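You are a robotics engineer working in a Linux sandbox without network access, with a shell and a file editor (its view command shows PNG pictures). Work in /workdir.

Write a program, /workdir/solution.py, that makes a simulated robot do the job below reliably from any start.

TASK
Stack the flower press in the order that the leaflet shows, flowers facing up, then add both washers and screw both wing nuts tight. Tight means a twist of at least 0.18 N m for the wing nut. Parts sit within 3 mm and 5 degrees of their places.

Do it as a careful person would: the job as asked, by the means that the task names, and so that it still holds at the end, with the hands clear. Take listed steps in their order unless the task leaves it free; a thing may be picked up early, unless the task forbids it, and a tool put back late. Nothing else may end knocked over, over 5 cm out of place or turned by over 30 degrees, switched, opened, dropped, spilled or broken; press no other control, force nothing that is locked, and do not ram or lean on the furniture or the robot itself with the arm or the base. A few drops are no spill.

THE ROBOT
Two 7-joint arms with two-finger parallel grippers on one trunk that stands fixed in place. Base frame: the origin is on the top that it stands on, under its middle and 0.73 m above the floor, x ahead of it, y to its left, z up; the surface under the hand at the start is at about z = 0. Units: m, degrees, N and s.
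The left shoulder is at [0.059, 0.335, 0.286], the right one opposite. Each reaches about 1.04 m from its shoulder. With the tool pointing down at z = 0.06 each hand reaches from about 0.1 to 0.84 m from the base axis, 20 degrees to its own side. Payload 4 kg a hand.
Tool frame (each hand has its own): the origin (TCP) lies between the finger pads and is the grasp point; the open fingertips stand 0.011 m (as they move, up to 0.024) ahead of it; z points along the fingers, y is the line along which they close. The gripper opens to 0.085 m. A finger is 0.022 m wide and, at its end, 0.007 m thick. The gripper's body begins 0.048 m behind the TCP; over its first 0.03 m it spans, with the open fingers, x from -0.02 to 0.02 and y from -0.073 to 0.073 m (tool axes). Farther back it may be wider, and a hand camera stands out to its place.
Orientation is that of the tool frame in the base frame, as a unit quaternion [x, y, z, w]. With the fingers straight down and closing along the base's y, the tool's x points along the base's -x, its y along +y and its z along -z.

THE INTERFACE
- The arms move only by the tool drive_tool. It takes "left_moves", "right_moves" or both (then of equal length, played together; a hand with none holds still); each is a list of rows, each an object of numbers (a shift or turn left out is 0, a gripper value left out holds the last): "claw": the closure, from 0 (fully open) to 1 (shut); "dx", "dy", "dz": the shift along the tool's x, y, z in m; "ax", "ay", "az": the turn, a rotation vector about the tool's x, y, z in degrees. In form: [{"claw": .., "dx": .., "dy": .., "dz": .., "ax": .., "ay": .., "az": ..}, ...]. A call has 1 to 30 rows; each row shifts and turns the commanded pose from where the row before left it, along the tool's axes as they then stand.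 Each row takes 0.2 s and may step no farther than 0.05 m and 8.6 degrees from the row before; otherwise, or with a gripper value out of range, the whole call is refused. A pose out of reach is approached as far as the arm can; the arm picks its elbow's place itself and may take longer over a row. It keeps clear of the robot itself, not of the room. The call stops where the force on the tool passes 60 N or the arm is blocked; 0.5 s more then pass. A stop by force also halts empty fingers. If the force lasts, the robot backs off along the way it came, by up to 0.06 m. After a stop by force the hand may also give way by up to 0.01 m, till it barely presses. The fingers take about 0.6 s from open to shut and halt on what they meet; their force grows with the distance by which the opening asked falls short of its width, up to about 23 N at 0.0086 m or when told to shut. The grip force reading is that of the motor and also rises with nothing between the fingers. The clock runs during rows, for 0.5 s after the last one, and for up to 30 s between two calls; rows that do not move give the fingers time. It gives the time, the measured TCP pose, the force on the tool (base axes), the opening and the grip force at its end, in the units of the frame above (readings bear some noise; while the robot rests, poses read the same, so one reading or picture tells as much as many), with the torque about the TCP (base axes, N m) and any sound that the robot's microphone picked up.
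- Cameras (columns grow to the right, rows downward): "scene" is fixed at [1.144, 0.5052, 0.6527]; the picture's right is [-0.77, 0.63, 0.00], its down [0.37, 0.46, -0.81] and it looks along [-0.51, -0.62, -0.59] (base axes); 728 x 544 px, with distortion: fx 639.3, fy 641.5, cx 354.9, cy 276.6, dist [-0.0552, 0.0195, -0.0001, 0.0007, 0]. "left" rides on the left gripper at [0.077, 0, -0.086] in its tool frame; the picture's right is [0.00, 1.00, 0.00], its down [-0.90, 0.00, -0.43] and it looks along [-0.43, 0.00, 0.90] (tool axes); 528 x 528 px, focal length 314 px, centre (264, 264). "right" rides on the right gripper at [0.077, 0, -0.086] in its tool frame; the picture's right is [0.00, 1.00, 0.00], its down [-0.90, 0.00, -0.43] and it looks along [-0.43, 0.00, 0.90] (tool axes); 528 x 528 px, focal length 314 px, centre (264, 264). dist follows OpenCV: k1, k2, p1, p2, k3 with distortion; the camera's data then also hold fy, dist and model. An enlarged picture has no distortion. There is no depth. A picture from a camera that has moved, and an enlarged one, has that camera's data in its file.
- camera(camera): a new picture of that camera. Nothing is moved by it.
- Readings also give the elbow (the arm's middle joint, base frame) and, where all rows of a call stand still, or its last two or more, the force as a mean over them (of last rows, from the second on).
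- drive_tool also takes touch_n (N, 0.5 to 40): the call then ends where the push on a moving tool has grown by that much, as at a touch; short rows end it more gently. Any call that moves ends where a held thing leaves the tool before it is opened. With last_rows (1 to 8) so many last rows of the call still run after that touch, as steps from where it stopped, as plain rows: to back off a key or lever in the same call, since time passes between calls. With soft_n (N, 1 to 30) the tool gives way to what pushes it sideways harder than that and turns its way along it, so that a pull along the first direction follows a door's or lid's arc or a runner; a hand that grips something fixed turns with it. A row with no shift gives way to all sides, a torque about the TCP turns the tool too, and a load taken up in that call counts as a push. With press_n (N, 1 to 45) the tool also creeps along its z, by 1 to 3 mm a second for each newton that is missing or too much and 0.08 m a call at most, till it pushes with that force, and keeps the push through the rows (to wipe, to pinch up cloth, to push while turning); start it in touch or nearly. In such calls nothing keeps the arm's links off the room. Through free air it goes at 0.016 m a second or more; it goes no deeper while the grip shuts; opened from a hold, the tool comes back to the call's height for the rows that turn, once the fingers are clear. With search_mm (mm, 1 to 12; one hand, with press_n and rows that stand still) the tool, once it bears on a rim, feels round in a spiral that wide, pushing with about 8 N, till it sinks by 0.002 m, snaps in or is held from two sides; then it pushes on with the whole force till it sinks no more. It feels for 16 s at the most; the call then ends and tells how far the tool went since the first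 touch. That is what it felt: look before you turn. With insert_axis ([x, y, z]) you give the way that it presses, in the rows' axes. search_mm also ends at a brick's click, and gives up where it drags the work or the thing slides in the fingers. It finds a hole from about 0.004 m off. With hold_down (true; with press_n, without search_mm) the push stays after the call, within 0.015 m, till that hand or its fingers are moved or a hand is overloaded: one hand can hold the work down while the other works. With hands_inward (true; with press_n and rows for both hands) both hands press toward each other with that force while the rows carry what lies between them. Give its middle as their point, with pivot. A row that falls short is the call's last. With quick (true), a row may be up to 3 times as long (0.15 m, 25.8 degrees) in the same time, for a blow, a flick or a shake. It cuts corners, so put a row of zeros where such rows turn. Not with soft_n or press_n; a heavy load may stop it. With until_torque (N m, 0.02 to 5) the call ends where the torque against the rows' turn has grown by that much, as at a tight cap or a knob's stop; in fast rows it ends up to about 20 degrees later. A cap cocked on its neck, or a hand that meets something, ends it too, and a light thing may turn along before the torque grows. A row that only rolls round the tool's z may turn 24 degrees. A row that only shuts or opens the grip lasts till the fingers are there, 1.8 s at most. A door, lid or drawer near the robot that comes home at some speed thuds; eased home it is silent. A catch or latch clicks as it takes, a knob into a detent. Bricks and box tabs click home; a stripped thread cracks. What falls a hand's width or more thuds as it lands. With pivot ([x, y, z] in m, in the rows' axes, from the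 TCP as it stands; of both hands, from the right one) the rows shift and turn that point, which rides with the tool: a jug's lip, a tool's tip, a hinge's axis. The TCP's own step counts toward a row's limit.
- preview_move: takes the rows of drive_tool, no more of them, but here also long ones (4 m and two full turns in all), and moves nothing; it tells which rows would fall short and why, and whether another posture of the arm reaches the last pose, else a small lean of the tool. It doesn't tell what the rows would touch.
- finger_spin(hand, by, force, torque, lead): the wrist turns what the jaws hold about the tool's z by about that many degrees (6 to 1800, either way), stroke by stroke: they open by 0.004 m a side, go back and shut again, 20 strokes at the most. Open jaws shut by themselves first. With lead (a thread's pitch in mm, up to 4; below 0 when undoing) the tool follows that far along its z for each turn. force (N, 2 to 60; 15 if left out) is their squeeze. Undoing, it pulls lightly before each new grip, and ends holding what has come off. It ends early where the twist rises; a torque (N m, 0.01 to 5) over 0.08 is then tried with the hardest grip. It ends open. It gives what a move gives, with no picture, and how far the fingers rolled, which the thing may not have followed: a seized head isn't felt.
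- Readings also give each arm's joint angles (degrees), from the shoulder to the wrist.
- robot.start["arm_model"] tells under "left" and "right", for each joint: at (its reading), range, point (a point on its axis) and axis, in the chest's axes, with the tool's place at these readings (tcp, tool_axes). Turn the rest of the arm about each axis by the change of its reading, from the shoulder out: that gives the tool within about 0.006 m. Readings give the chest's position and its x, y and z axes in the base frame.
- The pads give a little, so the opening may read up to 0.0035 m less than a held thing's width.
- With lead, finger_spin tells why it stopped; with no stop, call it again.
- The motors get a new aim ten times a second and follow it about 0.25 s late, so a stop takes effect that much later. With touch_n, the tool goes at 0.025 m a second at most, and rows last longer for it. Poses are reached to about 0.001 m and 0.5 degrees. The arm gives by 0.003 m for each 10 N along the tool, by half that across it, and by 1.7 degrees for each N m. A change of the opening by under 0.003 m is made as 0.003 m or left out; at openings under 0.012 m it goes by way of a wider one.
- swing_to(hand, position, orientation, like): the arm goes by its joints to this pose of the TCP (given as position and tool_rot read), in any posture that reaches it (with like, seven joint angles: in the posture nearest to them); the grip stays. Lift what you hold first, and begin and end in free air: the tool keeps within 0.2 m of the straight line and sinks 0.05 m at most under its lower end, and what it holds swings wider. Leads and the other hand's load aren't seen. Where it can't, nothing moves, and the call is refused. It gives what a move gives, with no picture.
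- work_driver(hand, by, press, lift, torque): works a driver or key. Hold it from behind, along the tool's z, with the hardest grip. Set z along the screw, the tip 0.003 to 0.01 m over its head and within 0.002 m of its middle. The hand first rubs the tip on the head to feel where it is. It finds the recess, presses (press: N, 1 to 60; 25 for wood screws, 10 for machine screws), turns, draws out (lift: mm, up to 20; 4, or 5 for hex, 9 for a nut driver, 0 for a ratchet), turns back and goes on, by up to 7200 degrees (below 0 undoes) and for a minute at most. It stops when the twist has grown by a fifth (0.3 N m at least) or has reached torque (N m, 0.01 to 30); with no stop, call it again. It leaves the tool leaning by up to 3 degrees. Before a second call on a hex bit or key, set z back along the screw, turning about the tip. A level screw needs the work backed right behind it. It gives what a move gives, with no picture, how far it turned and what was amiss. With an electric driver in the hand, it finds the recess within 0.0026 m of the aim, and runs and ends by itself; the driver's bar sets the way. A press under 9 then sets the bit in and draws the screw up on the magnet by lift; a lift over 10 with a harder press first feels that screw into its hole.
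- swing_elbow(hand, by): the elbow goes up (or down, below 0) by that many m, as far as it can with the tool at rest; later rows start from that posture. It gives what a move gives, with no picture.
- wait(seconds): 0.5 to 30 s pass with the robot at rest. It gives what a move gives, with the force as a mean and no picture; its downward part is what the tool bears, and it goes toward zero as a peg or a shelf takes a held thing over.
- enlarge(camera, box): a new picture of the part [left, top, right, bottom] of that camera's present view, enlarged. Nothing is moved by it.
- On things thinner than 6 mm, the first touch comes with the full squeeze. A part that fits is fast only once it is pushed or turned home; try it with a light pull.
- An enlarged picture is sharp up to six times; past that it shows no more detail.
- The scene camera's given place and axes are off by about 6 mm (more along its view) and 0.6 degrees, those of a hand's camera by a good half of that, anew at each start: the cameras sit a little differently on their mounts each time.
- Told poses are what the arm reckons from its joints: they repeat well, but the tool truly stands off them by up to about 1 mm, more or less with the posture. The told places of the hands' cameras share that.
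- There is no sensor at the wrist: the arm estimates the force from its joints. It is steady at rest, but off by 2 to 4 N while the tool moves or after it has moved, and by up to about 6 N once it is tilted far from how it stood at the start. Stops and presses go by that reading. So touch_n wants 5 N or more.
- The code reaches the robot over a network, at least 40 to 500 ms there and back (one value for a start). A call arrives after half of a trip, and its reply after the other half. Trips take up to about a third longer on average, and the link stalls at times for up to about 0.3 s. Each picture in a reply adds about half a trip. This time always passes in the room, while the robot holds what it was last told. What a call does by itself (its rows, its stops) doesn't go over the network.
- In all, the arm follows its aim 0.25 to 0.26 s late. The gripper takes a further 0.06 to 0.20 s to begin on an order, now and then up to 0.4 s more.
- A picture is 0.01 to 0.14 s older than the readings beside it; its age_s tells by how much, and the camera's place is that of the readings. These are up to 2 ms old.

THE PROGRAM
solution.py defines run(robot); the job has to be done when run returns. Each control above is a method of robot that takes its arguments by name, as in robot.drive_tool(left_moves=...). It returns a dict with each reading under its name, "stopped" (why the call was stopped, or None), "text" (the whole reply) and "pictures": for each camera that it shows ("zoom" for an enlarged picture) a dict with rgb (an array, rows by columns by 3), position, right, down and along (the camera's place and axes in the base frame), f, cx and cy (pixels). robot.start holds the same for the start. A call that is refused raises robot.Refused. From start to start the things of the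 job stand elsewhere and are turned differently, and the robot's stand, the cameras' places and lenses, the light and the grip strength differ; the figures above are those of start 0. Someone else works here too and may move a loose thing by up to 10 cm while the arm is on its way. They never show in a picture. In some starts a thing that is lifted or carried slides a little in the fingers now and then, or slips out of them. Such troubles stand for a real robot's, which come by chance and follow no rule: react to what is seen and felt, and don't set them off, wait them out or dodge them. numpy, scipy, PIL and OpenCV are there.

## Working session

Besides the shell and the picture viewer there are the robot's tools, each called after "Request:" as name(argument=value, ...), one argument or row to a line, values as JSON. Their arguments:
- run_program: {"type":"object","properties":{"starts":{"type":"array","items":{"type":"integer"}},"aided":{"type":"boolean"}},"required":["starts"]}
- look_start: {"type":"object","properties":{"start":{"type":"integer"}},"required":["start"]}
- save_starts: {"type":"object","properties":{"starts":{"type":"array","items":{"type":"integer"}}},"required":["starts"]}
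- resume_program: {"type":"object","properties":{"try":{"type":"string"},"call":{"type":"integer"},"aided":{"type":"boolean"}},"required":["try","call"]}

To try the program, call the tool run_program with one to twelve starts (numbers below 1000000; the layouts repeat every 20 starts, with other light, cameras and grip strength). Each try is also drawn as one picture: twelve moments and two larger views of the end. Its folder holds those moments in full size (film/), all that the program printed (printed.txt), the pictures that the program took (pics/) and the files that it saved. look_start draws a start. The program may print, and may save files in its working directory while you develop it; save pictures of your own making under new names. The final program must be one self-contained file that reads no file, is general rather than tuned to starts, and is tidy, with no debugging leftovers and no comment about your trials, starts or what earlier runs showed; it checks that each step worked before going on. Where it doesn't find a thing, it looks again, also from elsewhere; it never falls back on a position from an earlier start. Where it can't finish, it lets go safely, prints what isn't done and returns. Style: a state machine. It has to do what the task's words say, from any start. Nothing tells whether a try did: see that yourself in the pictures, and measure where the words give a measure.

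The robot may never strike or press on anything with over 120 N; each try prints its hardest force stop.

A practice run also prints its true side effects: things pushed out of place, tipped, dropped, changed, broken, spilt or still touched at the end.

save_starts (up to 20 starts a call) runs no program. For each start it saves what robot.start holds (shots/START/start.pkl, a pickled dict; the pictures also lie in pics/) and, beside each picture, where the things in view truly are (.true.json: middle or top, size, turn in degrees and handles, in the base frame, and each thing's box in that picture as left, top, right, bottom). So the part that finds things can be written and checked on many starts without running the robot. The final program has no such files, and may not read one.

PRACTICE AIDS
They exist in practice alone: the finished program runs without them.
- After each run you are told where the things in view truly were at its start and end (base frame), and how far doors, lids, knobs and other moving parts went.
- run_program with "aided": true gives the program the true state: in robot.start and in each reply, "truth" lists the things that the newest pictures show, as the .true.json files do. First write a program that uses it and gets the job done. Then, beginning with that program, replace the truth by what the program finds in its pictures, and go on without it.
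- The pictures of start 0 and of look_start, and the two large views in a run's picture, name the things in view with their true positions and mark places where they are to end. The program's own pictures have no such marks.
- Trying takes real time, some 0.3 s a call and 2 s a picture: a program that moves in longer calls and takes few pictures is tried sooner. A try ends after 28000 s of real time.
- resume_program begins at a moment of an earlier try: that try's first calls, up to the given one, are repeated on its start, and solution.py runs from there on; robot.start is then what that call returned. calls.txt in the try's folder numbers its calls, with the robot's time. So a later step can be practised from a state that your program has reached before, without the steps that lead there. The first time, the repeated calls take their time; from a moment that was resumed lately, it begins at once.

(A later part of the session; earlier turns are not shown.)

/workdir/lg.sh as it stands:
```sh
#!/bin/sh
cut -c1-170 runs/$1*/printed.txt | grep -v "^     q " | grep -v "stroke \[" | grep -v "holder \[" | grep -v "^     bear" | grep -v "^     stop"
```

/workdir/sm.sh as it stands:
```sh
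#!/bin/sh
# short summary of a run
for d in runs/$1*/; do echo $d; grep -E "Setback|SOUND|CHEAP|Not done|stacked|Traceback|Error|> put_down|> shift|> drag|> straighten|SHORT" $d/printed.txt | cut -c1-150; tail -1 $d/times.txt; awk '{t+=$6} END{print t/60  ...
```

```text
truly, at the end (base frame, m): press base middle [0.478, -0.017, 0.041], turned 135.0 degrees; cardboard spacer middle [0.479, -0.017, 0.049], turned 135.0 degrees; fern blotter middle [0.478, -0.017, 0.027], turned 135.0 degrees; cardboard spacer middle [0.479, -0.016, 0.03], turned 135.0 degrees; poppy blotter middle [0.478, -0.016, 0.034], turned 135.0 degrees; cardboard spacer middle [0.478, -0.016, 0.037], turned 135.0 degrees; marigold blotter middle [0.478, -0.016, 0.04], turned 135.0 degrees; cardboard spacer middle [0.479, -0.017, 0.043], turned 135.0 degrees; lavender blotter middle [0.479, -0.018, 0.046], turned 135.0 degrees; cardboard spacer middle [0.478, -0.017, 0.024], turned 135.0 degrees; press lid middle [0.479, -0.017, 0.057], turned 135.0 degrees; washer middle [0.433, 0.03, 0.064], turned 136.0 degrees; washer middle [0.525, -0.064, 0.064], turned 118.0 degrees; wing nut middle [0.525, -0.064, 0.074], turned 25.0 degrees; wing nut middle [0.432, 0.03, 0.074], turned 4.0 degrees
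11 -11.683] [-0.8, -1.3, 26.0] [  0.491  -0.072   0.084 -89.803 -61.038]
     holding r p [491.3 -71.7  83.5] [-89.8 -61. ] err [ 0.4  1.2 11.7] F [-0.8, -1.3, 26.0] w 0.0  
> tighten_nut ('nut', 1) t 1391.8 n 690 cpu 114
     nut on bolt [-0.108  0.266 -1.428] 9.945 0.56
     plan left [0.432 0.03  0.122 9.945 0.   ] 0.678
     q l [21, 38, -28, 95, 21, 53, -67] [-0.3  0.6 -0.8] [ 0.2  0.  -0.2]
     [431.5  30.   92.2] az -19 F [-0.2, -2.5, 0.0] Tz 0.26 w 12.5   holder [491.3 -71.4  83.5] [-0.9, -0.8, 25.5]
     [434.1  31.8  92.3] az -24 F [2.4, -3.3, 0.2] Tz 1.08 w 13.6   holder [491.6 -71.1  83.5] [-0.9, 0.0, 25.2]
> check_nut ('nut', 1) t 1405.0 n 699 cpu 115
     nut on bolt [ 2.484  2.549 -0.397] 2.173 1.375
     q l [-52, 18, -15, 74, 5, 89, -32] [ 0.2  0.3 -2.5] [ 0.2  0.1 -0. ]
     plan right [ 0.48  -0.014  0.258 46.     0.   ] 0.666
     q r [10, 42, -55, 71, 33, 83, -15] [-0.3 -0.1  0.3] [-0.1  0.2 -0.1]
     press [ 0.481 -0.015  0.063] 133.832
     STEP DONE 15 job705.pkl
> straighten_press ('nut', -1) t 1417.8 n 705 cpu 117
     plan right [  0.481  -0.015   0.137 133.832   0.   ] 0.678
     q r [4, 58, -70, 83, 55, 76, 57] [-0.1  0.  -0. ] [-0.2 -0.  -0.1]
     on the lid r p [481.3 -15.   76.4] [133.8  -0. ] err [-0.1 -0.3 -0.2] F [1.5, 0.8, 0.3] w 0.0548  
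     straightened r p [478.3 -16.9  76.6] [134.8  -0. ] err [0.2 0.5 0. ] F [0.2, 1.7, -1.5] w 0.0548  
     plan right [ 0.478 -0.017  0.258 46.     0.   ] 0.678
     q r [9, 41, -56, 72, 34, 82, -16] [-0.4  0.6 -0.3] [-0.1  0.4  0. ]
     press [ 0.478 -0.014  0.065] 137.823
> revisit_press ('nut', -1) t 1434.6 n 714 cpu 118
     plan right [  0.527  -0.058   0.122 140.      0.   ] 0.645
     q r [-1, 61, -70, 80, 57, 78, 70] [-0.1  0.   0.2] [ 0.1  0.2 -0.2]
> screw_nut ('nut', -1) t 1439.9 n 715 cpu 118
     nut on bolt [-1.657 -5.761 -0.411] 24.819 1.726
     eased -113.004 {1: -131.65885955707031, -1: -112.51312436165371}
     STEP DONE 16 job716.pkl
> revisit_press ('nut', 1) t 1439.9 n 716 cpu 120
     plan right [  0.427   0.025   0.122 160.      0.   ] 0.695
     q r [9, 60, -73, 87, 59, 77, 72] [-0.5 -1.   0.5] [0.  0.1 0.1]
> screw_nut ('nut', 1) t 1444.2 n 717 cpu 120
     nut on bolt [ 4.942  5.493 -0.087] 3.45 1.312
     eased -134.373 {1: -131.65885955707031, -1: -112.51312436165371}
     STEP DONE 17 job718.pkl
> finish  t 1444.2 n 718 cpu 121
     q r [-83, 34, -77, 73, 33, 97, 53] [ 1.   0.8 -0.2] [-0.  -0.  -0.2]
The press is stacked and both wing nuts are tight.

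start 1055: the program ran to its end; ended at 1205 s after 798 calls; force stops 0; side effects: none; picture: runs/051_start1055/film.png
truly, at the start (base frame, m): press base middle [0.513, 0.088, 0.041], turned 135.0 degrees; cardboard spacer middle [0.794, -0.013, 0.017], turned 133.0 degrees; fern blotter middle [0.352, 0.309, 0.016], turned 136.0 degrees; cardboard spacer middle [0.292, 0.249, 0.017], turned 134.0 degrees; poppy blotter middle [0.734, -0.073, 0.016], turned 133.0 degrees; cardboard spacer middle [0.673, -0.133, 0.017], turned 136.0 degrees; marigold blotter middle [0.232, 0.189, 0.016], turned 134.0 degrees; cardboard spacer middle [0.412, 0.369, 0.017], turned 133.0 degrees; lavender blotter middle [0.613, -0.193, 0.016], turned 136.0 degrees; cardboard spacer middle [0.603, 0.178, 0.017], turned 134.0 degrees; press lid middle [0.422, -0.002, 0.021], turned 135.0 degrees; washer middle [0.651, 0.035, 0.016], turned 135.0 degrees; washer middle [0.46, 0.226, 0.016], turned 135.0 degrees; wing nut middle [0.546, -0.072, 0.015], turned 59.0 degrees; wing nut middle [0.341, 0.093, 0.015], turned 133.0 degrees; flower press leaflet middle [0.343, -0.144, 0.133], turned 134.0 degrees
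truly, at the end (base frame, m): press base middle [0.511, 0.088, 0.041], turned 134.0 degrees; cardboard spacer middle [0.512, 0.089, 0.049], turned 134.0 degrees; fern blotter middle [0.511, 0.088, 0.027], turned 133.0 degrees; cardboard spacer middle [0.511, 0.087, 0.03], turned 133.0 degrees; poppy blotter middle [0.511, 0.089, 0.034], turned 134.0 degrees; cardboard spacer middle [0.512, 0.088, 0.037], turned 134.0 degrees; marigold blotter middle [0.511, 0.089, 0.04], turned 134.0 degrees; cardboard spacer middle [0.512, 0.089, 0.043], turned 134.0 degrees; lavender blotter middle [0.512, 0.089, 0.046], turned 134.0 degrees; cardboard spacer middle [0.511, 0.089, 0.024], turned 133.0 degrees; press lid middle [0.512, 0.089, 0.057], turned 134.0 degrees; washer middle [0.467, 0.136, 0.064], turned 115.0 degrees; washer middle [0.558, 0.04, 0.064], turned 149.0 degrees; wing nut middle [0.557, 0.04, 0.074], turned -101.0 degrees; wing nut middle [0.466, 0.136, 0.074], turned 178.0 degrees
.557
     q l [14, 33, -17, 101, 13, 48, -41] [-0.2  0.5  0.6] [0.2 0.  0.1]
     stop r p [525.2  33.3  83.5] [-90.  -59.7] err [ 0.3 -0.2  7.7] F [0.5, 0.6, -0.4] w 0.0 stopped in row 1 (right hand): the force on the tool changed by as much as was asked; the  
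     bear [ 0.4    0.063 -7.826] [-1.2, -2.1, 13.1] [  0.525   0.033   0.083 -89.841 -60.163]
     bear [  0.4    -0.27  -12.931] [-2.3, -4.4, 21.7] [  0.525   0.033   0.083 -89.732 -60.635]
     bear [  0.     -1.163 -14.162] [-1.5, -2.6, 22.8] [  0.525   0.033   0.083 -89.703 -60.746]
     holding r p [525.2  33.2  83. ] [-89.7 -60.7] err [ 0.   1.2 14.2] F [-1.5, -2.6, 22.8] w 0.0  
> tighten_nut ('nut', 1) t 1164.1 n 776 cpu 125
     nut on bolt [ 0.497  0.168 -1.153] 3.478 0.685
     plan left [0.463 0.134 0.122 3.478 0.   ] 0.561
     q l [14, 33, -17, 101, 13, 48, -41] [-0.7  0.5  0.5] [0.2 0.  0.2]
     [462.5 133.7  91.7] az -26 F [0.2, -2.3, 0.5] Tz 0.49 w 13.3   holder [525.4  33.5  83. ] [-0.9, -1.8, 22.2]
     [464.8 135.4  91.6] az -31 F [2.9, 0.5, 0.2] Tz 0.98 w 14.4   holder [525.9  34.   83. ] [0.2, -0.2, 22.5]
     [464.6 135.9  91.6] az -36 F [3.5, -0.3, 1.2] Tz 1.10 w 17.0   holder [525.9  34.1  83. ] [0.3, -0.1, 22.4]
> check_nut ('nut', 1) t 1175.7 n 786 cpu 126
     nut on bolt [ 3.391  3.064 -0.415] 176.73 2.285
     q l [-46, 17, -6, 75, 2, 88, 0] [ 0.4  2.2 -0. ] [0.3 0.1 0.1]
     plan right [ 0.514  0.091  0.258 46.     0.   ] 0.666
     q r [33, 49, -28, 45, 20, 90, -6] [-0.   0.5  0.6] [-0.   0.2  0. ]
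     press [0.512 0.091 0.066] 134.293
     STEP DONE 15 job792.pkl
> revisit_press ('nut', -1) t 1188.0 n 792 cpu 129
     plan right [  0.558   0.043   0.122 160.      0.   ] 0.651
     q r [18, 60, -48, 59, 41, 76, 101] [ 0.7 -0.6 -0. ] [-0.2 -0.1  0.1]
> screw_nut ('nut', -1) t 1192.7 n 793 cpu 129
     nut on bolt [-1.246 -3.037 -0.246] 79.065 1.958
     eased -55.228 {1: 42.43709848518395, -1: -56.52005939325389}
     STEP DONE 16 job794.pkl
> revisit_press ('nut', 1) t 1192.7 n 794 cpu 131
     plan right [  0.465   0.135   0.122 160.      0.   ] 0.7
     q r [30, 59, -48, 61, 41, 75, 88] [-0.6 -0.2  0.6] [-0.2 -0.1  0.2]
> screw_nut ('nut', 1) t 1196.4 n 795 cpu 131
     nut on bolt [0.991 1.162 0.017] 177.436 0.963
     eased 43.143 {1: 42.43709848518395, -1: -56.52005939325389}
     STEP DONE 17 job796.pkl
> finish  t 1196.4 n 796 cpu 132
     q r [-61, 19, -27, 74, 8, 89, 84] [-1.6 -0.6  1.2] [-0.   0.1  0.3]
The press is stacked and both wing nuts are tight.

start 1057: the program ran to its end; ended at 1607 s after 838 calls; force stops 0; side effects: none; picture: runs/051_start1057/film.png
truly, at the start (base frame, m): press base middle [0.461, 0.025, 0.041], turned -66.0 degrees; cardboard spacer middle [0.723, -0.083, 0.017], turned 133.0 degrees; fern blotter middle [0.281, 0.239, 0.016], turned 136.0 degrees; cardboard spacer middle [0.221, 0.178, 0.017], turned 134.0 degrees; poppy blotter middle [0.663, -0.143, 0.016], turned 133.0 degrees; cardboard spacer middle [0.603, -0.203, 0.017], turned 136.0 degrees; marigold blotter middle [0.161, 0.118, 0.016], turned 134.0 degrees; cardboard spacer middle [0.341, 0.299, 0.017], turned 133.0 degrees; lavender blotter middle [0.543, -0.264, 0.016], turned 136.0 degrees; cardboard spacer middle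 [0.532, 0.108, 0.017], turned 134.0 degrees; press lid middle [0.386, -0.072, 0.021], turned -58.0 degrees; washer middle [0.58, -0.035, 0.016], turned 135.0 degrees; washer middle [0.389, 0.155, 0.016], turned 135.0 degrees; wing nut middle [0.598, 0.008, 0.015], turned -12.0 degrees; wing nut middle [0.25, -0.014, 0.015], turned -43.0 degrees; flower press leaflet middle [0.232, -0.164, 0.133], turned 134.0 degrees
truly, at the end (base frame, m): press base middle [0.46, 0.027, 0.041], turned -67.0 degrees; cardboard spacer middle [0.46, 0.027, 0.049], turned 114.0 degrees; fern blotter middle [0.459, 0.027, 0.027], turned 113.0 degrees; cardboard spacer middle [0.46, 0.026, 0.03], turned 114.0 degrees; poppy blotter middle [0.46, 0.028, 0.034], turned 114.0 degrees; cardboard spacer middle [0.46, 0.027, 0.037], turned 113.0 degrees; marigold blotter middle [0.46, 0.028, 0.04], turned 114.0 degrees; cardboard spacer middle [0.46, 0.027, 0.043], turned 114.0 degrees; lavender blotter middle [0.46, 0.027, 0.046], turned 114.0 degrees; cardboard spacer middle [0.46, 0.026, 0.024], turned 113.0 degrees; press lid middle [0.46, 0.027, 0.057], turned 114.0 degrees; washer middle [0.435, 0.087, 0.064], turned 140.0 degrees; washer middle [0.486, -0.034, 0.064], turned 137.0 degrees; wing nut middle [0.486, -0.034, 0.074], turned 162.0 degrees; wing nut middle [0.434, 0.088, 0.074], turned 71.0 degrees
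0.0  
> tighten_nut ('nut', 1) t 1548.3 n 806 cpu 174
     nut on bolt [ 0.193  0.254 -1.285] 78.374 1.05
     plan left [ 0.433  0.086  0.122 78.374  0.   ] 0.318
     q l [29, 31, -6, 102, 4, 47, -114] [ 0.1 -0.1 -0.4] [-0.  -0.3  0.4]
     [432.1  85.3  91.9] az 49 F [1.4, 1.3, 0.6] Tz -0.07 w 12.4   holder [452.  -26.9  85.3] [0.0, -2.9, 23.6]
     [433.4  85.7  91.9] az 44 F [3.1, 1.1, -0.4] Tz 0.67 w 13.7   holder [452.2 -26.8  85.3] [1.0, -1.6, 22.8]
     [433.8  85.6  92. ] az 38 F [4.0, -0.7, 0.2] Tz 0.85 w 16.4   holder [452.  -26.8  85.3] [0.4, -2.0, 23.8]
> check_nut ('nut', 1) t 1560.6 n 816 cpu 175
     nut on bolt [ 2.214  0.935 -0.485] 69.741 1.644
     q l [-36, 16, 8, 76, -2, 88, -66] [0.6 1.1 0.1] [ 0.2 -0.1  0.1]
     plan right [ 0.462  0.027  0.258 46.     0.   ] 0.659
     q r [-43, 17, 0, 75, 0, 88, -68] [1.3 0.4 2.6] [-0.3 -0.3  0.1]
     q r [20, 40, -43, 68, 26, 82, -14] [ 1.2  0.4 -0.8] [ 0.3 -0.3  0.1]
     press [0.464 0.025 0.067] 113.046
     STEP DONE 15 job823.pkl
> straighten_press ('nut', -1) t 1577.4 n 823 cpu 178
     plan right [  0.464   0.025   0.137 113.046   0.   ] 0.683
     q r [14, 52, -55, 80, 43, 70, 41] [ 0.7  0.3 -0.4] [ 0.4  0.3 -0.2]
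     on the lid r p [463.8  25.6  77.3] [112.8   0.1] err [-0.2  0.6  0.7] F [0.4, 0.8, 1.4] w 0.0548  
     straightened r p [461.2  25.7  77.4] [114.1   0.2] err [0.6 0.  0.8] F [3.2, 0.7, 1.7] w 0.0548  
     plan right [ 0.461  0.026  0.258 46.     0.   ] 0.683
     q r [20, 39, -43, 69, 26, 81, -14] [-0.  -0.1 -1.1] [0.2 0.1 0.5]
     press [0.463 0.027 0.066] 113.546
> revisit_press ('nut', -1) t 1592.0 n 832 cpu 179
     plan right [  0.49   -0.034   0.122 160.      0.   ] 0.671
     q r [2, 57, -65, 84, 53, 73, 87] [-0.   0.1 -0.2] [-0.   0.2 -0.2]
> screw_nut ('nut', -1) t 1596.9 n 833 cpu 179
     nut on bolt [-3.098  0.25  -0.361] 161.758 0.796
     eased 48.212 {1: -43.304382809158355, -1: 47.84504081421747}
     STEP DONE 16 job834.pkl
> revisit_press ('nut', 1) t 1596.9 n 834 cpu 180
     plan right [  0.434   0.087   0.122 160.      0.   ] 0.691
     q r [20, 59, -63, 75, 52, 76, 77] [ 1.4  0.7 -1.2] [-0.   0.3 -0. ]
> screw_nut ('nut', 1) t 1599.7 n 835 cpu 180
     nut on bolt [ 0.418  0.17  -0.201] 70.681 1.967
     eased -42.865 {1: -43.304382809158355, -1: 47.84504081421747}
     STEP DONE 17 job836.pkl
> finish  t 1599.7 n 836 cpu 181
     q r [-79, 28, -62, 73, 24, 93, 71] [-0.9  1.7  2. ] [0.3 0.3 0.2]
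The press is stacked and both wing nuts are tight.

start 1058: the program ran to its end; ended at 1675 s after 834 calls; force stops 0; side effects: none; picture: runs/051_start1058/film.png
truly, at the start (base frame, m): press base middle [0.511, -0.064, 0.041], turned 46.0 degrees; cardboard spacer middle [0.758, -0.119, 0.017], turned 133.0 degrees; fern blotter middle [0.316, 0.203, 0.016], turned 136.0 degrees; cardboard spacer middle [0.256, 0.143, 0.017], turned 134.0 degrees; poppy blotter middle [0.698, -0.179, 0.016], turned 133.0 degrees; cardboard spacer middle [0.638, -0.239, 0.017], turned 136.0 degrees; marigold blotter middle [0.196, 0.083, 0.016], turned 134.0 degrees; cardboard spacer middle [0.377, 0.263, 0.017], turned 133.0 degrees; lavender blotter middle [0.578, -0.299, 0.016], turned 136.0 degrees; cardboard spacer middle [0.567, 0.072, 0.017], turned 134.0 degrees; press lid middle [0.556, -0.264, 0.024], turned -49.0 degrees; washer middle [0.615, -0.071, 0.016], turned 135.0 degrees; washer middle [0.424, 0.12, 0.016], turned 135.0 degrees; wing nut middle [0.462, -0.184, 0.015], turned -62.0 degrees; wing nut middle [0.445, 0.053, 0.015], turned -10.0 degrees; blue project board middle [0.477, -0.018, 0.008], turned 135.0 degrees
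truly, at the end (base frame, m): press base middle [0.509, -0.06, 0.041], turned 46.0 degrees; cardboard spacer middle [0.51, -0.06, 0.049], turned 46.0 degrees; fern blotter middle [0.51, -0.059, 0.027], turned -134.0 degrees; cardboard spacer middle [0.509, -0.06, 0.03], turned -134.0 degrees; poppy blotter middle [0.508, -0.06, 0.034], turned -134.0 degrees; cardboard spacer middle [0.508, -0.06, 0.043], turned -134.0 degrees; marigold blotter middle [0.509, -0.059, 0.04], turned -134.0 degrees; cardboard spacer middle [0.508, -0.059, 0.037], turned 46.0 degrees; lavender blotter middle [0.508, -0.06, 0.046], turned -134.0 degrees; cardboard spacer middle [0.509, -0.059, 0.024], turned 46.0 degrees; press lid middle [0.509, -0.061, 0.057], turned -134.0 degrees; washer middle [0.555, -0.012, 0.064], turned 144.0 degrees; washer middle [0.463, -0.108, 0.064], turned 141.0 degrees; wing nut middle [0.554, -0.012, 0.074], turned 148.0 degrees; wing nut middle [0.463, -0.107, 0.074], turned 38.0 degrees
 [557.4 -12.   91. ] az -44 F [0.8, -0.2, -0.9] Tz 0.18 w 12.5   holder [456.6 -65.6  84.7] [-2.6, 2.3, 21.9]
     [557.5 -12.   91. ] az -50 F [1.0, -0.3, -0.2] Tz -0.17 w 12.5   holder [456.6 -65.6  84.7] [-2.6, 2.3, 21.8]
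     [557.5 -12.   90.9] az -56 F [-0.3, 0.6, -1.7] Tz 0.11 w 12.5   holder [456.6 -65.6  84.7] [-2.7, 2.3, 21.9]
     [557.6 -12.3  91. ] az -61 F [1.7, -2.3, 1.8] Tz 0.53 w 12.8   holder [456.8 -65.6  84.7] [-2.1, 2.5, 22.2]
     [558.9 -14.6  91.3] az -66 F [2.1, -3.4, 0.6] Tz 1.08 w 14.4   holder [456.6 -65.6  84.8] [-2.6, 2.5, 22.1]
> check_nut ('nut', -1) t 1625.0 n 811 cpu 344
     nut on bolt [ 2.277 -2.533 -0.107] 141.957 1.305
     q l [-30, 16, 17, 76, -4, 88, 37] [ 1.5  1.  -0.9] [ 0.2 -0.1  0. ]
     plan right [ 0.511 -0.058  0.258 46.     0.   ] 0.67
     q r [11, 36, -37, 71, 21, 79, -1] [-0.6  0.7  0.4] [-0.  -0.   0.2]
     press [ 0.511 -0.059  0.065] -138.909
     STEP DONE 14 job818.pkl
> straighten_press ('nut', 1) t 1640.4 n 818 cpu 346
     plan right [ 0.511 -0.059  0.137 41.091  0.   ] 0.699
     q r [12, 43, -34, 83, 26, 61, -10] [ 0.5 -0.4 -0.1] [-0.1  0.1  0.2]
     on the lid r p [510.5 -59.2  76.4] [41.1  0. ] err [-0.5  0.1 -0.2] F [-0.1, 0.2, 0.8] w 0.0552  
     straightened r p [509.9 -60.6  76.4] [46.7  0.1] err [ 0.2  0.2 -0.2] F [-1.3, 0.8, 1.2] w 0.0552  
     plan right [ 0.51  -0.061  0.258 46.     0.   ] 0.7
     q r [11, 36, -38, 72, 22, 78, -1] [-0.1  0.3  1.4] [-0.  -0.  -0.1]
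     press [ 0.51  -0.06   0.065] -133.294
> revisit_press ('nut', 1) t 1651.7 n 827 cpu 347
     plan right [  0.465  -0.108   0.122 160.      0.   ] 0.655
     q r [-7, 49, -62, 98, 48, 64, 90] [-0.   0.1 -0.3] [ 0.  -0.   0.3]
> screw_nut ('nut', 1) t 1657.1 n 828 cpu 347
     nut on bolt [-0.903  0.94  -0.233] 38.46 2.302
     eased 171.754 {1: 169.57032566246795, -1: 280.86612877378786}
     STEP DONE 15 job829.pkl
> revisit_press ('nut', -1) t 1657.1 n 829 cpu 348
     plan left [ 0.554 -0.011  0.122 20.     0.   ] 0.607
     q r [-75, 24, -52, 74, 19, 91, 76] [-1.  -0.5  0.9] [ 0.2 -0.   0.2]
     q l [21, 52, -30, 66, 25, 68, -70] [ 0.5 -1.1 -1. ] [-0.1 -0.2 -0. ]
> screw_nut ('nut', -1) t 1667.0 n 831 cpu 348
     nut on bolt [-0.256 -0.344 -0.553] 148.52 1.987
     eased 281.814 {1: 169.57032566246795, -1: 280.86612877378786}
     STEP DONE 16 job832.pkl
> finish  t 1667.0 n 832 cpu 349
     q l [-47, 16, -6, 76, 2, 88, -59] [-1.6  0.6 -0. ] [-0.2 -0.   0. ]
The press is stacked and both wing nuts are tight.
```

```bash
cd /workdir && ./sm.sh 051 2>&1 | cut -c1-220 | head -150
```

```text
runs/051_start1043/
> put_down ('lavender', 0) t 278.9 n 215 cpu 42
     SHORT [  0.379   0.623   0.37  320.      0.   ] [  0.386   0.624   0.371 -40.387  -0.176] clock: 695.0
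> straighten_press ('nut', -1) t 698.8 n 481 cpu 78
> shift_nut ('nut', -1) t 726.3 n 498 cpu 83
> put_down ('nut', -1) t 729.1 n 500 cpu 83
The press is stacked and both wing nuts are tight.
640 drive_tool sim 3.8 real 4.0
47.535 min
runs/051_start1044/
> put_down ('spacer', 0) t 324.7 n 242 cpu 44
> straighten_press ('nut', -1) t 760.7 n 541 cpu 78
> straighten_press ('nut', 1) t 1139.0 n 762 cpu 112
The press is stacked and both wing nuts are tight.
806 drive_tool sim 3.7 real 3.2
70.595 min
runs/051_start1045/
> shift_nut ('nut', -1) t 939.5 n 511 cpu 79
> put_down ('nut', -1) t 942.8 n 513 cpu 79
> straighten_press ('nut', -1) t 1162.4 n 601 cpu 93
> straighten_press ('nut', -1) t 1393.4 n 723 cpu 120
The press is stacked and both wing nuts are tight.
738 drive_tool sim 5.0 real 4.2
67.5083 min
runs/051_start1046/
> put_down ('spacer', 0) t 325.6 n 250 cpu 46
> shift_nut ('nut', 1) t 465.9 n 366 cpu 58
> put_down ('nut', 1) t 468.7 n 368 cpu 58
> shift_nut ('nut', -1) t 774.1 n 533 cpu 86
> put_down ('nut', -1) t 777.0 n 535 cpu 86
> straighten_press ('nut', 1) t 1078.0 n 689 cpu 114
> straighten_press ('nut', -1) t 1139.5 n 724 cpu 123
The press is stacked and both wing nuts are tight.
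739 drive_tool sim 5.6 real 4.4
56.78 min
runs/051_start1047/
Setback: the bolt is not in sight.
Setback: the bolt is not in sight.
Setback: the bolt is not in sight.
> put_down ('washer', -1) t 427.9 n 322 cpu 44
> straighten_press ('nut', 1) t 471.3 n 359 cpu 47
> shift_nut ('nut', 1) t 516.9 n 382 cpu 54
> put_down ('nut', 1) t 519.9 n 384 cpu 54
> shift_nut ('nut', -1) t 859.5 n 545 cpu 84
> put_down ('nut', -1) t 862.6 n 547 cpu 84
> straighten_press ('nut', -1) t 1024.1 n 618 cpu 94
The press is stacked and both wing nuts are tight.
722 drive_tool sim 4.3 real 3.7
59.0483 min
runs/051_start1048/
> put_down ('spacer', 0) t 312.2 n 240 cpu 42
     SHORT [  0.381  -0.623   0.37  330.      0.   ] [  0.369  -0.619   0.366 -31.103   0.08 ] clock: 457.1
Setback: the bolt is not in sight.
Setback: the bolt is not in sight.
Setback: the bolt is not in sight.
> put_down ('nut', 1) t 501.4 n 378 cpu 60
> straighten_press ('nut', -1) t 819.8 n 518 cpu 95
> straighten_press ('nut', 1) t 1086.2 n 659 cpu 118
The press is stacked and both wing nuts are tight.
674 drive_tool sim 4.6 real 4.1
55.5067 min
runs/051_start1049/
Setback: the fingers missed the nut.
> straighten_press ('nut', -1) t 1063.8 n 644 cpu 104
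> straighten_press ('nut', 1) t 1236.8 n 756 cpu 121
The press is stacked and both wing nuts are tight.
771 drive_tool sim 4.5 real 3.6
60.9867 min
runs/051_start1051/
> put_down ('spacer', 0) t 419.1 n 246 cpu 43
> shift_nut ('nut', -1) t 925.0 n 500 cpu 81
> put_down ('nut', -1) t 928.9 n 502 cpu 81
> put_down ('nut', -1) t 956.7 n 521 cpu 85
> straighten_press ('nut', -1) t 1185.2 n 597 cpu 96
> straighten_press ('nut', 1) t 1331.1 n 667 cpu 109
> straighten_press ('nut', -1) t 1417.8 n 705 cpu 117
The press is stacked and both wing nuts are tight.
720 drive_tool sim 5.5 real 4.3
63.065 min
runs/051_start1055/
> put_down ('spacer', 0) t 318.9 n 237 cpu 44
Setback: the lid slipped out of the fingers.
     SHORT [ 0.651  0.035  0.116 40.     0.   ] [ 0.646  0.033  0.114 39.77  -0.206] clock: 417.5
Setback: the left arm fell short.
> shift_nut ('nut', 1) t 491.8 n 373 cpu 67
> put_down ('nut', 1) t 495.6 n 375 cpu 67
> straighten_press ('nut', -1) t 956.8 n 633 cpu 104
> straighten_press ('nut', 1) t 1120.8 n 755 cpu 121
The press is stacked and both wing nuts are tight.
798 drive_tool sim 5.2 real 4.5
63.0583 min
runs/051_start1057/
> put_down ('spacer', 0) t 355.4 n 238 cpu 43
Setback: no arm can get there.
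Setback: no arm can get there.
Setback: no arm can get there.
Setback: no arm can get there.
Setback: no arm can get there.
Setback: no arm can get there.
Setback: no arm can get there.
> straighten_press ('nut', -1) t 1332.8 n 683 cpu 153
> straighten_press ('nut', 1) t 1499.7 n 786 cpu 169
> straighten_press ('nut', -1) t 1577.4 n 823 cpu 178
The press is stacked and both wing nuts are tight.
838 drive_tool sim 4.9 real 3.9
67.6683 min
runs/051_start1058/
Setback: the lid is not where it was seen.
Setback: no lavender is in sight.
Setback: no lavender is in sight.
Setback: the lavender is not where it was seen.
Setback: no lavender is in sight.
Setback: no lavender is in sight.
> put_down ('lavender', 0) t 731.9 n 335 cpu 222
Setback: the lid is not where it was seen.
> shift_nut ('nut', -1) t 1351.8 n 665 cpu 318
> put_down ('nut', -1) t 1354.5 n 667 cpu 318
> straighten_press ('nut', 1) t 1640.4 n 818 cpu 346
The press is stacked and both wing nuts are tight.
834 drive_tool sim 4.7 real 3.9
57.3317 min
```

```bash
cd /workdir && ls && wc -l final_v1.py solution.py && cat final.py && cat build.sh
```

```text
__pycache__
build.sh
dev
dev_ctx11
dev_ctx12a
dev_ctx12b
dev_ctx13
dev_ctx14
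dev_ctx3
dev_ctx4
dev_ctx5
dev_ctx6
dev_ctx7
dev_ctx8
dev_ctx9
emb.sh
final.py
final_v1.py
lg.sh
mont.py
pics
res.sh
res2.sh
runs
shots
sm.sh
solution.py
start0
summ.py
t.py
v
  2467 final_v1.py
  2582 solution.py
  5049 total
import glob,re,ast
s=''.join(open(f).read() for f in sorted(glob.glob('/workdir/dev/p[0-9]*.py')))
s=''.join(l for l in s.splitlines(True) if not re.match(r'\s*(note|note_state|rep|show)\(',l))
for a,b in (("    def run(self, state):\n","    def run(self):\n        state = self.next_step\n"),("    job = Job(robot)\n    job.run(job.next_step)\n","    Job(robot).run()\n")):
    assert s.count(a)==1,a; s=s.replace(a,b)
ast.parse(s); open('/workdir/solution.py','w').write(s)
#!/bin/sh
cd /workdir; cat dev/p[0-9]*.py "$@" > solution.py; python3 -m py_compile solution.py
```

```bash
cd /workdir && ./lg.sh 051_start1057 | cut -c1-200 | grep -n -B25 -A25 "no arm can" | head -170
```

```text
257-     plan right [  0.461   0.081   0.127 170.      0.   ] 0.664
258-     bolt [ 0.089 -0.202]
259-     in hand [-0.7  0.6 -0.2] [0.8 0.1 0. ] 0.942
260-     nut on the bolt [ 0.234 -0.153 -3.212]
261-     started r p [434.1  86.1  97.3] [-9.9  0.1] err [-0.2  1.1  3.5] F [-0.3, 1.1, 5.5] w 0.0137  
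262-> screw_nut ('nut', 1) t 562.6 n 373 cpu 60
263-     nut on bolt [-0.008  0.574  6.213] 170.085 0.836
264-     eased 55.807 {}
265-     plan right [  0.434   0.086   0.122 170.085   0.   ] 0.7
266-> screw_nut ('nut', 1) t 616.1 n 390 cpu 61
267-     nut on bolt [-0.159  0.337  3.381] 12.224 1.354
268-     eased -102.054 {}
269-     plan right [  0.434   0.086   0.122 192.224   0.   ] 0.556
270-> screw_nut ('nut', 1) t 655.7 n 405 cpu 62
271-     nut on bolt [-0.103  0.431  1.65 ] 34.043 1.601
272-     eased -80.236 {}
273-     plan right [  0.433   0.087   0.122 214.043   0.   ] 0.093
274-> screw_nut ('nut', 1) t 686.9 n 417 cpu 63
275-     nut on bolt [0.008 0.004 0.261] 56.446 1.17
276-     eased -57.833 {}
277-> check_press ('nut', 1) t 686.9 n 418 cpu 64
278-     plan right [ 0.461  0.027  0.258 46.     0.   ] 0.658
279-     press [0.456 0.024 0.068] 106.634
280-> hold_press ('nut', 1) t 693.4 n 420 cpu 66
281-     plan left [  0.434  -0.018   0.131 195.    -50.   ] -0.23
282:Setback: no arm can get there.
283-> recover ('nut', 1) t 710.4 n 424 cpu 67
284-> locate_press ('nut', 1) t 718.9 n 428 cpu 67
285-     plan left [   0.456    0.024    0.258 -134.       0.   ] 0.691
286-     press [0.453 0.025 0.063] 108.429
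287-     stock nut 601,11,17.0 y16 t0 s0.48
288-> revisit_press ('nut', 1) t 723.1 n 430 cpu 69
289-     plan left [ 0.433  0.087  0.122 20.     0.   ] 0.639
290-> screw_nut ('nut', 1) t 730.2 n 431 cpu 69
291-     nut on bolt [1.102 0.136 0.13 ] 56.453 1.687
292-     eased -51.975 {}
293-> check_press ('nut', 1) t 730.2 n 432 cpu 70
294-     plan left [   0.455    0.025    0.258 -134.       0.   ] 0.686
295-     press [0.454 0.025 0.063] 108.38
296-> hold_press ('nut', 1) t 736.2 n 434 cpu 71
297-     plan left [  0.433  -0.017   0.131 195.    -50.   ] -0.212
298:Setback: no arm can get there.
299-> recover ('nut', 1) t 741.8 n 436 cpu 73
300-> locate_press ('nut', 1) t 750.6 n 440 cpu 73
301-     plan left [   0.454    0.025    0.258 -134.       0.   ] 1.012
302-     press [0.454 0.025 0.063] 108.41
303-     stock nut 600,11,17.0 y24 t0 s0.47
304-> revisit_press ('nut', 1) t 754.8 n 442 cpu 75
305-     plan left [ 0.433  0.087  0.122 20.     0.   ] 0.611
306-> screw_nut ('nut', 1) t 762.0 n 443 cpu 75
307-     nut on bolt [0.646 0.286 0.097] 56.523 1.738
308-     eased -51.888 {}
309-> check_press ('nut', 1) t 762.0 n 444 cpu 76
310-     plan left [   0.454    0.025    0.258 -134.       0.   ] 1.006
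311-     press [0.454 0.025 0.063] 108.446
312-> hold_press ('nut', 1) t 768.0 n 446 cpu 77
313-     plan left [  0.433  -0.017   0.131 195.    -50.   ] 0.336
314:Setback: no arm can get there.
315-> recover ('nut', 1) t 773.9 n 448 cpu 78
316-> locate_press ('nut', 1) t 782.8 n 452 cpu 79
317-     plan left [ 0.454  0.025  0.258 46.     0.   ] 1.298
318-     press [0.455 0.025 0.067] 107.154
319-     stock nut 601,8,14.7 y-22 t90 s0.53
320-> revisit_press ('nut', 1) t 786.7 n 454 cpu 86
321-     plan left [ 0.435  0.088  0.122 20.     0.   ] 1.325
322-> screw_nut ('nut', 1) t 795.7 n 455 cpu 86
323-     nut on bolt [-1.851 -0.6    0.08 ] 56.483 1.903
324-     eased -50.671 {}
325-> check_press ('nut', 1) t 795.7 n 456 cpu 87
326-     plan left [ 0.453  0.025  0.258 46.     0.   ] 1.303
327-     press [0.455 0.025 0.067] 106.981
328-> hold_press ('nut', 1) t 798.7 n 458 cpu 88
329-     plan left [  0.434  -0.016   0.131 195.    -50.   ] -0.381
330:Setback: no arm can get there.
331-> recover ('nut', 1) t 808.5 n 460 cpu 89
332-> locate_press ('nut', 1) t 817.1 n 464 cpu 89
333-     plan left [ 0.455  0.025  0.258 46.     0.   ] 1.7
334-     press [0.455 0.025 0.067] 106.882
335-     stock nut 601,8,14.7 y-22 t90 s0.53
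336-> revisit_press ('nut', 1) t 821.2 n 466 cpu 96
337-     plan left [ 0.436  0.088  0.122 40.     0.   ] 1.606
338-> screw_nut ('nut', 1) t 829.8 n 467 cpu 96
339-     nut on bolt [-2.189 -0.747  0.204] 56.689 1.449
340-     eased -50.193 {}
341-> check_press ('nut', 1) t 829.8 n 468 cpu 97
342-     plan left [ 0.453  0.024  0.258 46.     0.   ] 1.71
343-     press [0.455 0.025 0.067] 106.757
344-> hold_press ('nut', 1) t 832.6 n 470 cpu 98
345-     plan left [  0.433  -0.016   0.131 195.    -50.   ] -0.019
346:Setback: no arm can get there.
347-> recover ('nut', 1) t 842.5 n 472 cpu 99
348-> locate_press ('nut', 1) t 851.0 n 476 cpu 99
349-     plan left [   0.455    0.025    0.258 -134.       0.   ] 0.853
350-     press [0.454 0.025 0.063] 108.395
351-     stock nut 602,11,17.0 y16 t0 s0.47
352-> revisit_press ('nut', 1) t 855.2 n 478 cpu 106
353-     plan left [ 0.433  0.088  0.122 20.     0.   ] 0.872
354-> screw_nut ('nut', 1) t 866.6 n 479 cpu 106
355-     nut on bolt [ 0.589 -0.103  0.081] 56.469 1.905
356-     eased -51.926 {}
357-> check_press ('nut', 1) t 866.6 n 480 cpu 107
358-     plan left [   0.454    0.025    0.258 -134.       0.   ] 0.848
359-     press [0.453 0.025 0.063] 108.325
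360-> hold_press ('nut', 1) t 872.6 n 482 cpu 108
361-     plan left [  0.433  -0.017   0.131 195.    -50.   ] 0.406
362:Setback: no arm can get there.
363-> recover ('nut', 1) t 878.2 n 484 cpu 109
364-> locate_press ('nut', 1) t 887.1 n 488 cpu 109
365-     plan left [  0.453   0.025   0.258 196.      0.   ] 0.887
366-     press [0.453 0.024 0.064] 108.371
367-     stock nut 597,10,17.0 y152 t0 s0.37
368-> revisit_press ('nut', 1) t 891.9 n 490 cpu 114
369-     plan right [  0.432   0.087   0.122 160.      0.   ] 1.007
370-> screw_nut ('nut', 1) t 908.3 n 492 cpu 115
371-     nut on bolt [ 1.421 -0.36   0.444] 56.616 2.161
372-     eased -51.755 {}
373-> check_press ('nut', 1) t 908.3 n 493 cpu 116
374-     plan right [  0.455   0.024   0.258 196.      0.   ] 0.842
375-     press [0.453 0.026 0.064] 108.136
376-> hold_press ('nut', 1) t 912.8 n 495 cpu 117
377-     plan left [  0.433  -0.016   0.131 195.    -50.   ] 0.267
378:Setback: no arm can get there.
379-> recover ('nut', 1) t 925.7 n 498 cpu 119
380-> locate_press ('nut', 1) t 934.4 n 502 cpu 119
381-     plan right [ 0.453  0.026  0.258 46.     0.   ] 1.051
382-     press [0.455 0.024 0.068] 106.864
383-     stock nut 602,6,14.7 y-30 t90 s0.42
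384-> revisit_press ('nut', 1) t 938.5 n 504 cpu 124
385-     plan right [  0.436   0.087   0.122 160.      0.   ] 1.038
386-> screw_nut ('nut', 1) t 948.2 n 505 cpu 124
387-     nut on bolt [-2.742 -0.376  0.477] 56.699 2.126
388-     eased -50.165 {}
389-> check_press ('nut', 1) t 948.2 n 506 cpu 125
390-     plan right [ 0.453  0.024  0.258 46.     0.   ] 1.083
391-     press [0.455 0.024 0.068] 106.798
392-> hold_press ('nut', 1) t 953.2 n 508 cpu 126
393-     plan right [  0.443  -0.029   0.131 240.    -50.   ] -0.686
394-     plan left [ 0.436  0.087  0.122 20.     0.   ] 0.356
395-     nut on bolt [-2.913  0.563  0.113] 56.507 1.836
396-     plan left [ 0.433  0.088  0.122 56.507  0.   ] 0.364
397-     holding r p [442.9 -29.   86.1] [-119.7  -51.1] err [ 0.9  0.6 10.2] F [2.2, -3.5, 22.5] w 0.0  
398-> tighten_nut ('nut', 1) t 971.9 n 516 cpu 128
399-     nut on bolt [ 0.231 -0.14   0.216] 56.937 0.9
400-     plan left [ 0.434  0.087  0.122 56.937  0.   ] 0.405
401-> tighten_nut ('nut', 1) t 987.9 n 526 cpu 129
402-     nut on bolt [-0.132  0.524 -0.369] 57.611 1.29
403-     plan left [ 0.434  0.088  0.122 57.611  0.   ] 0.402
```

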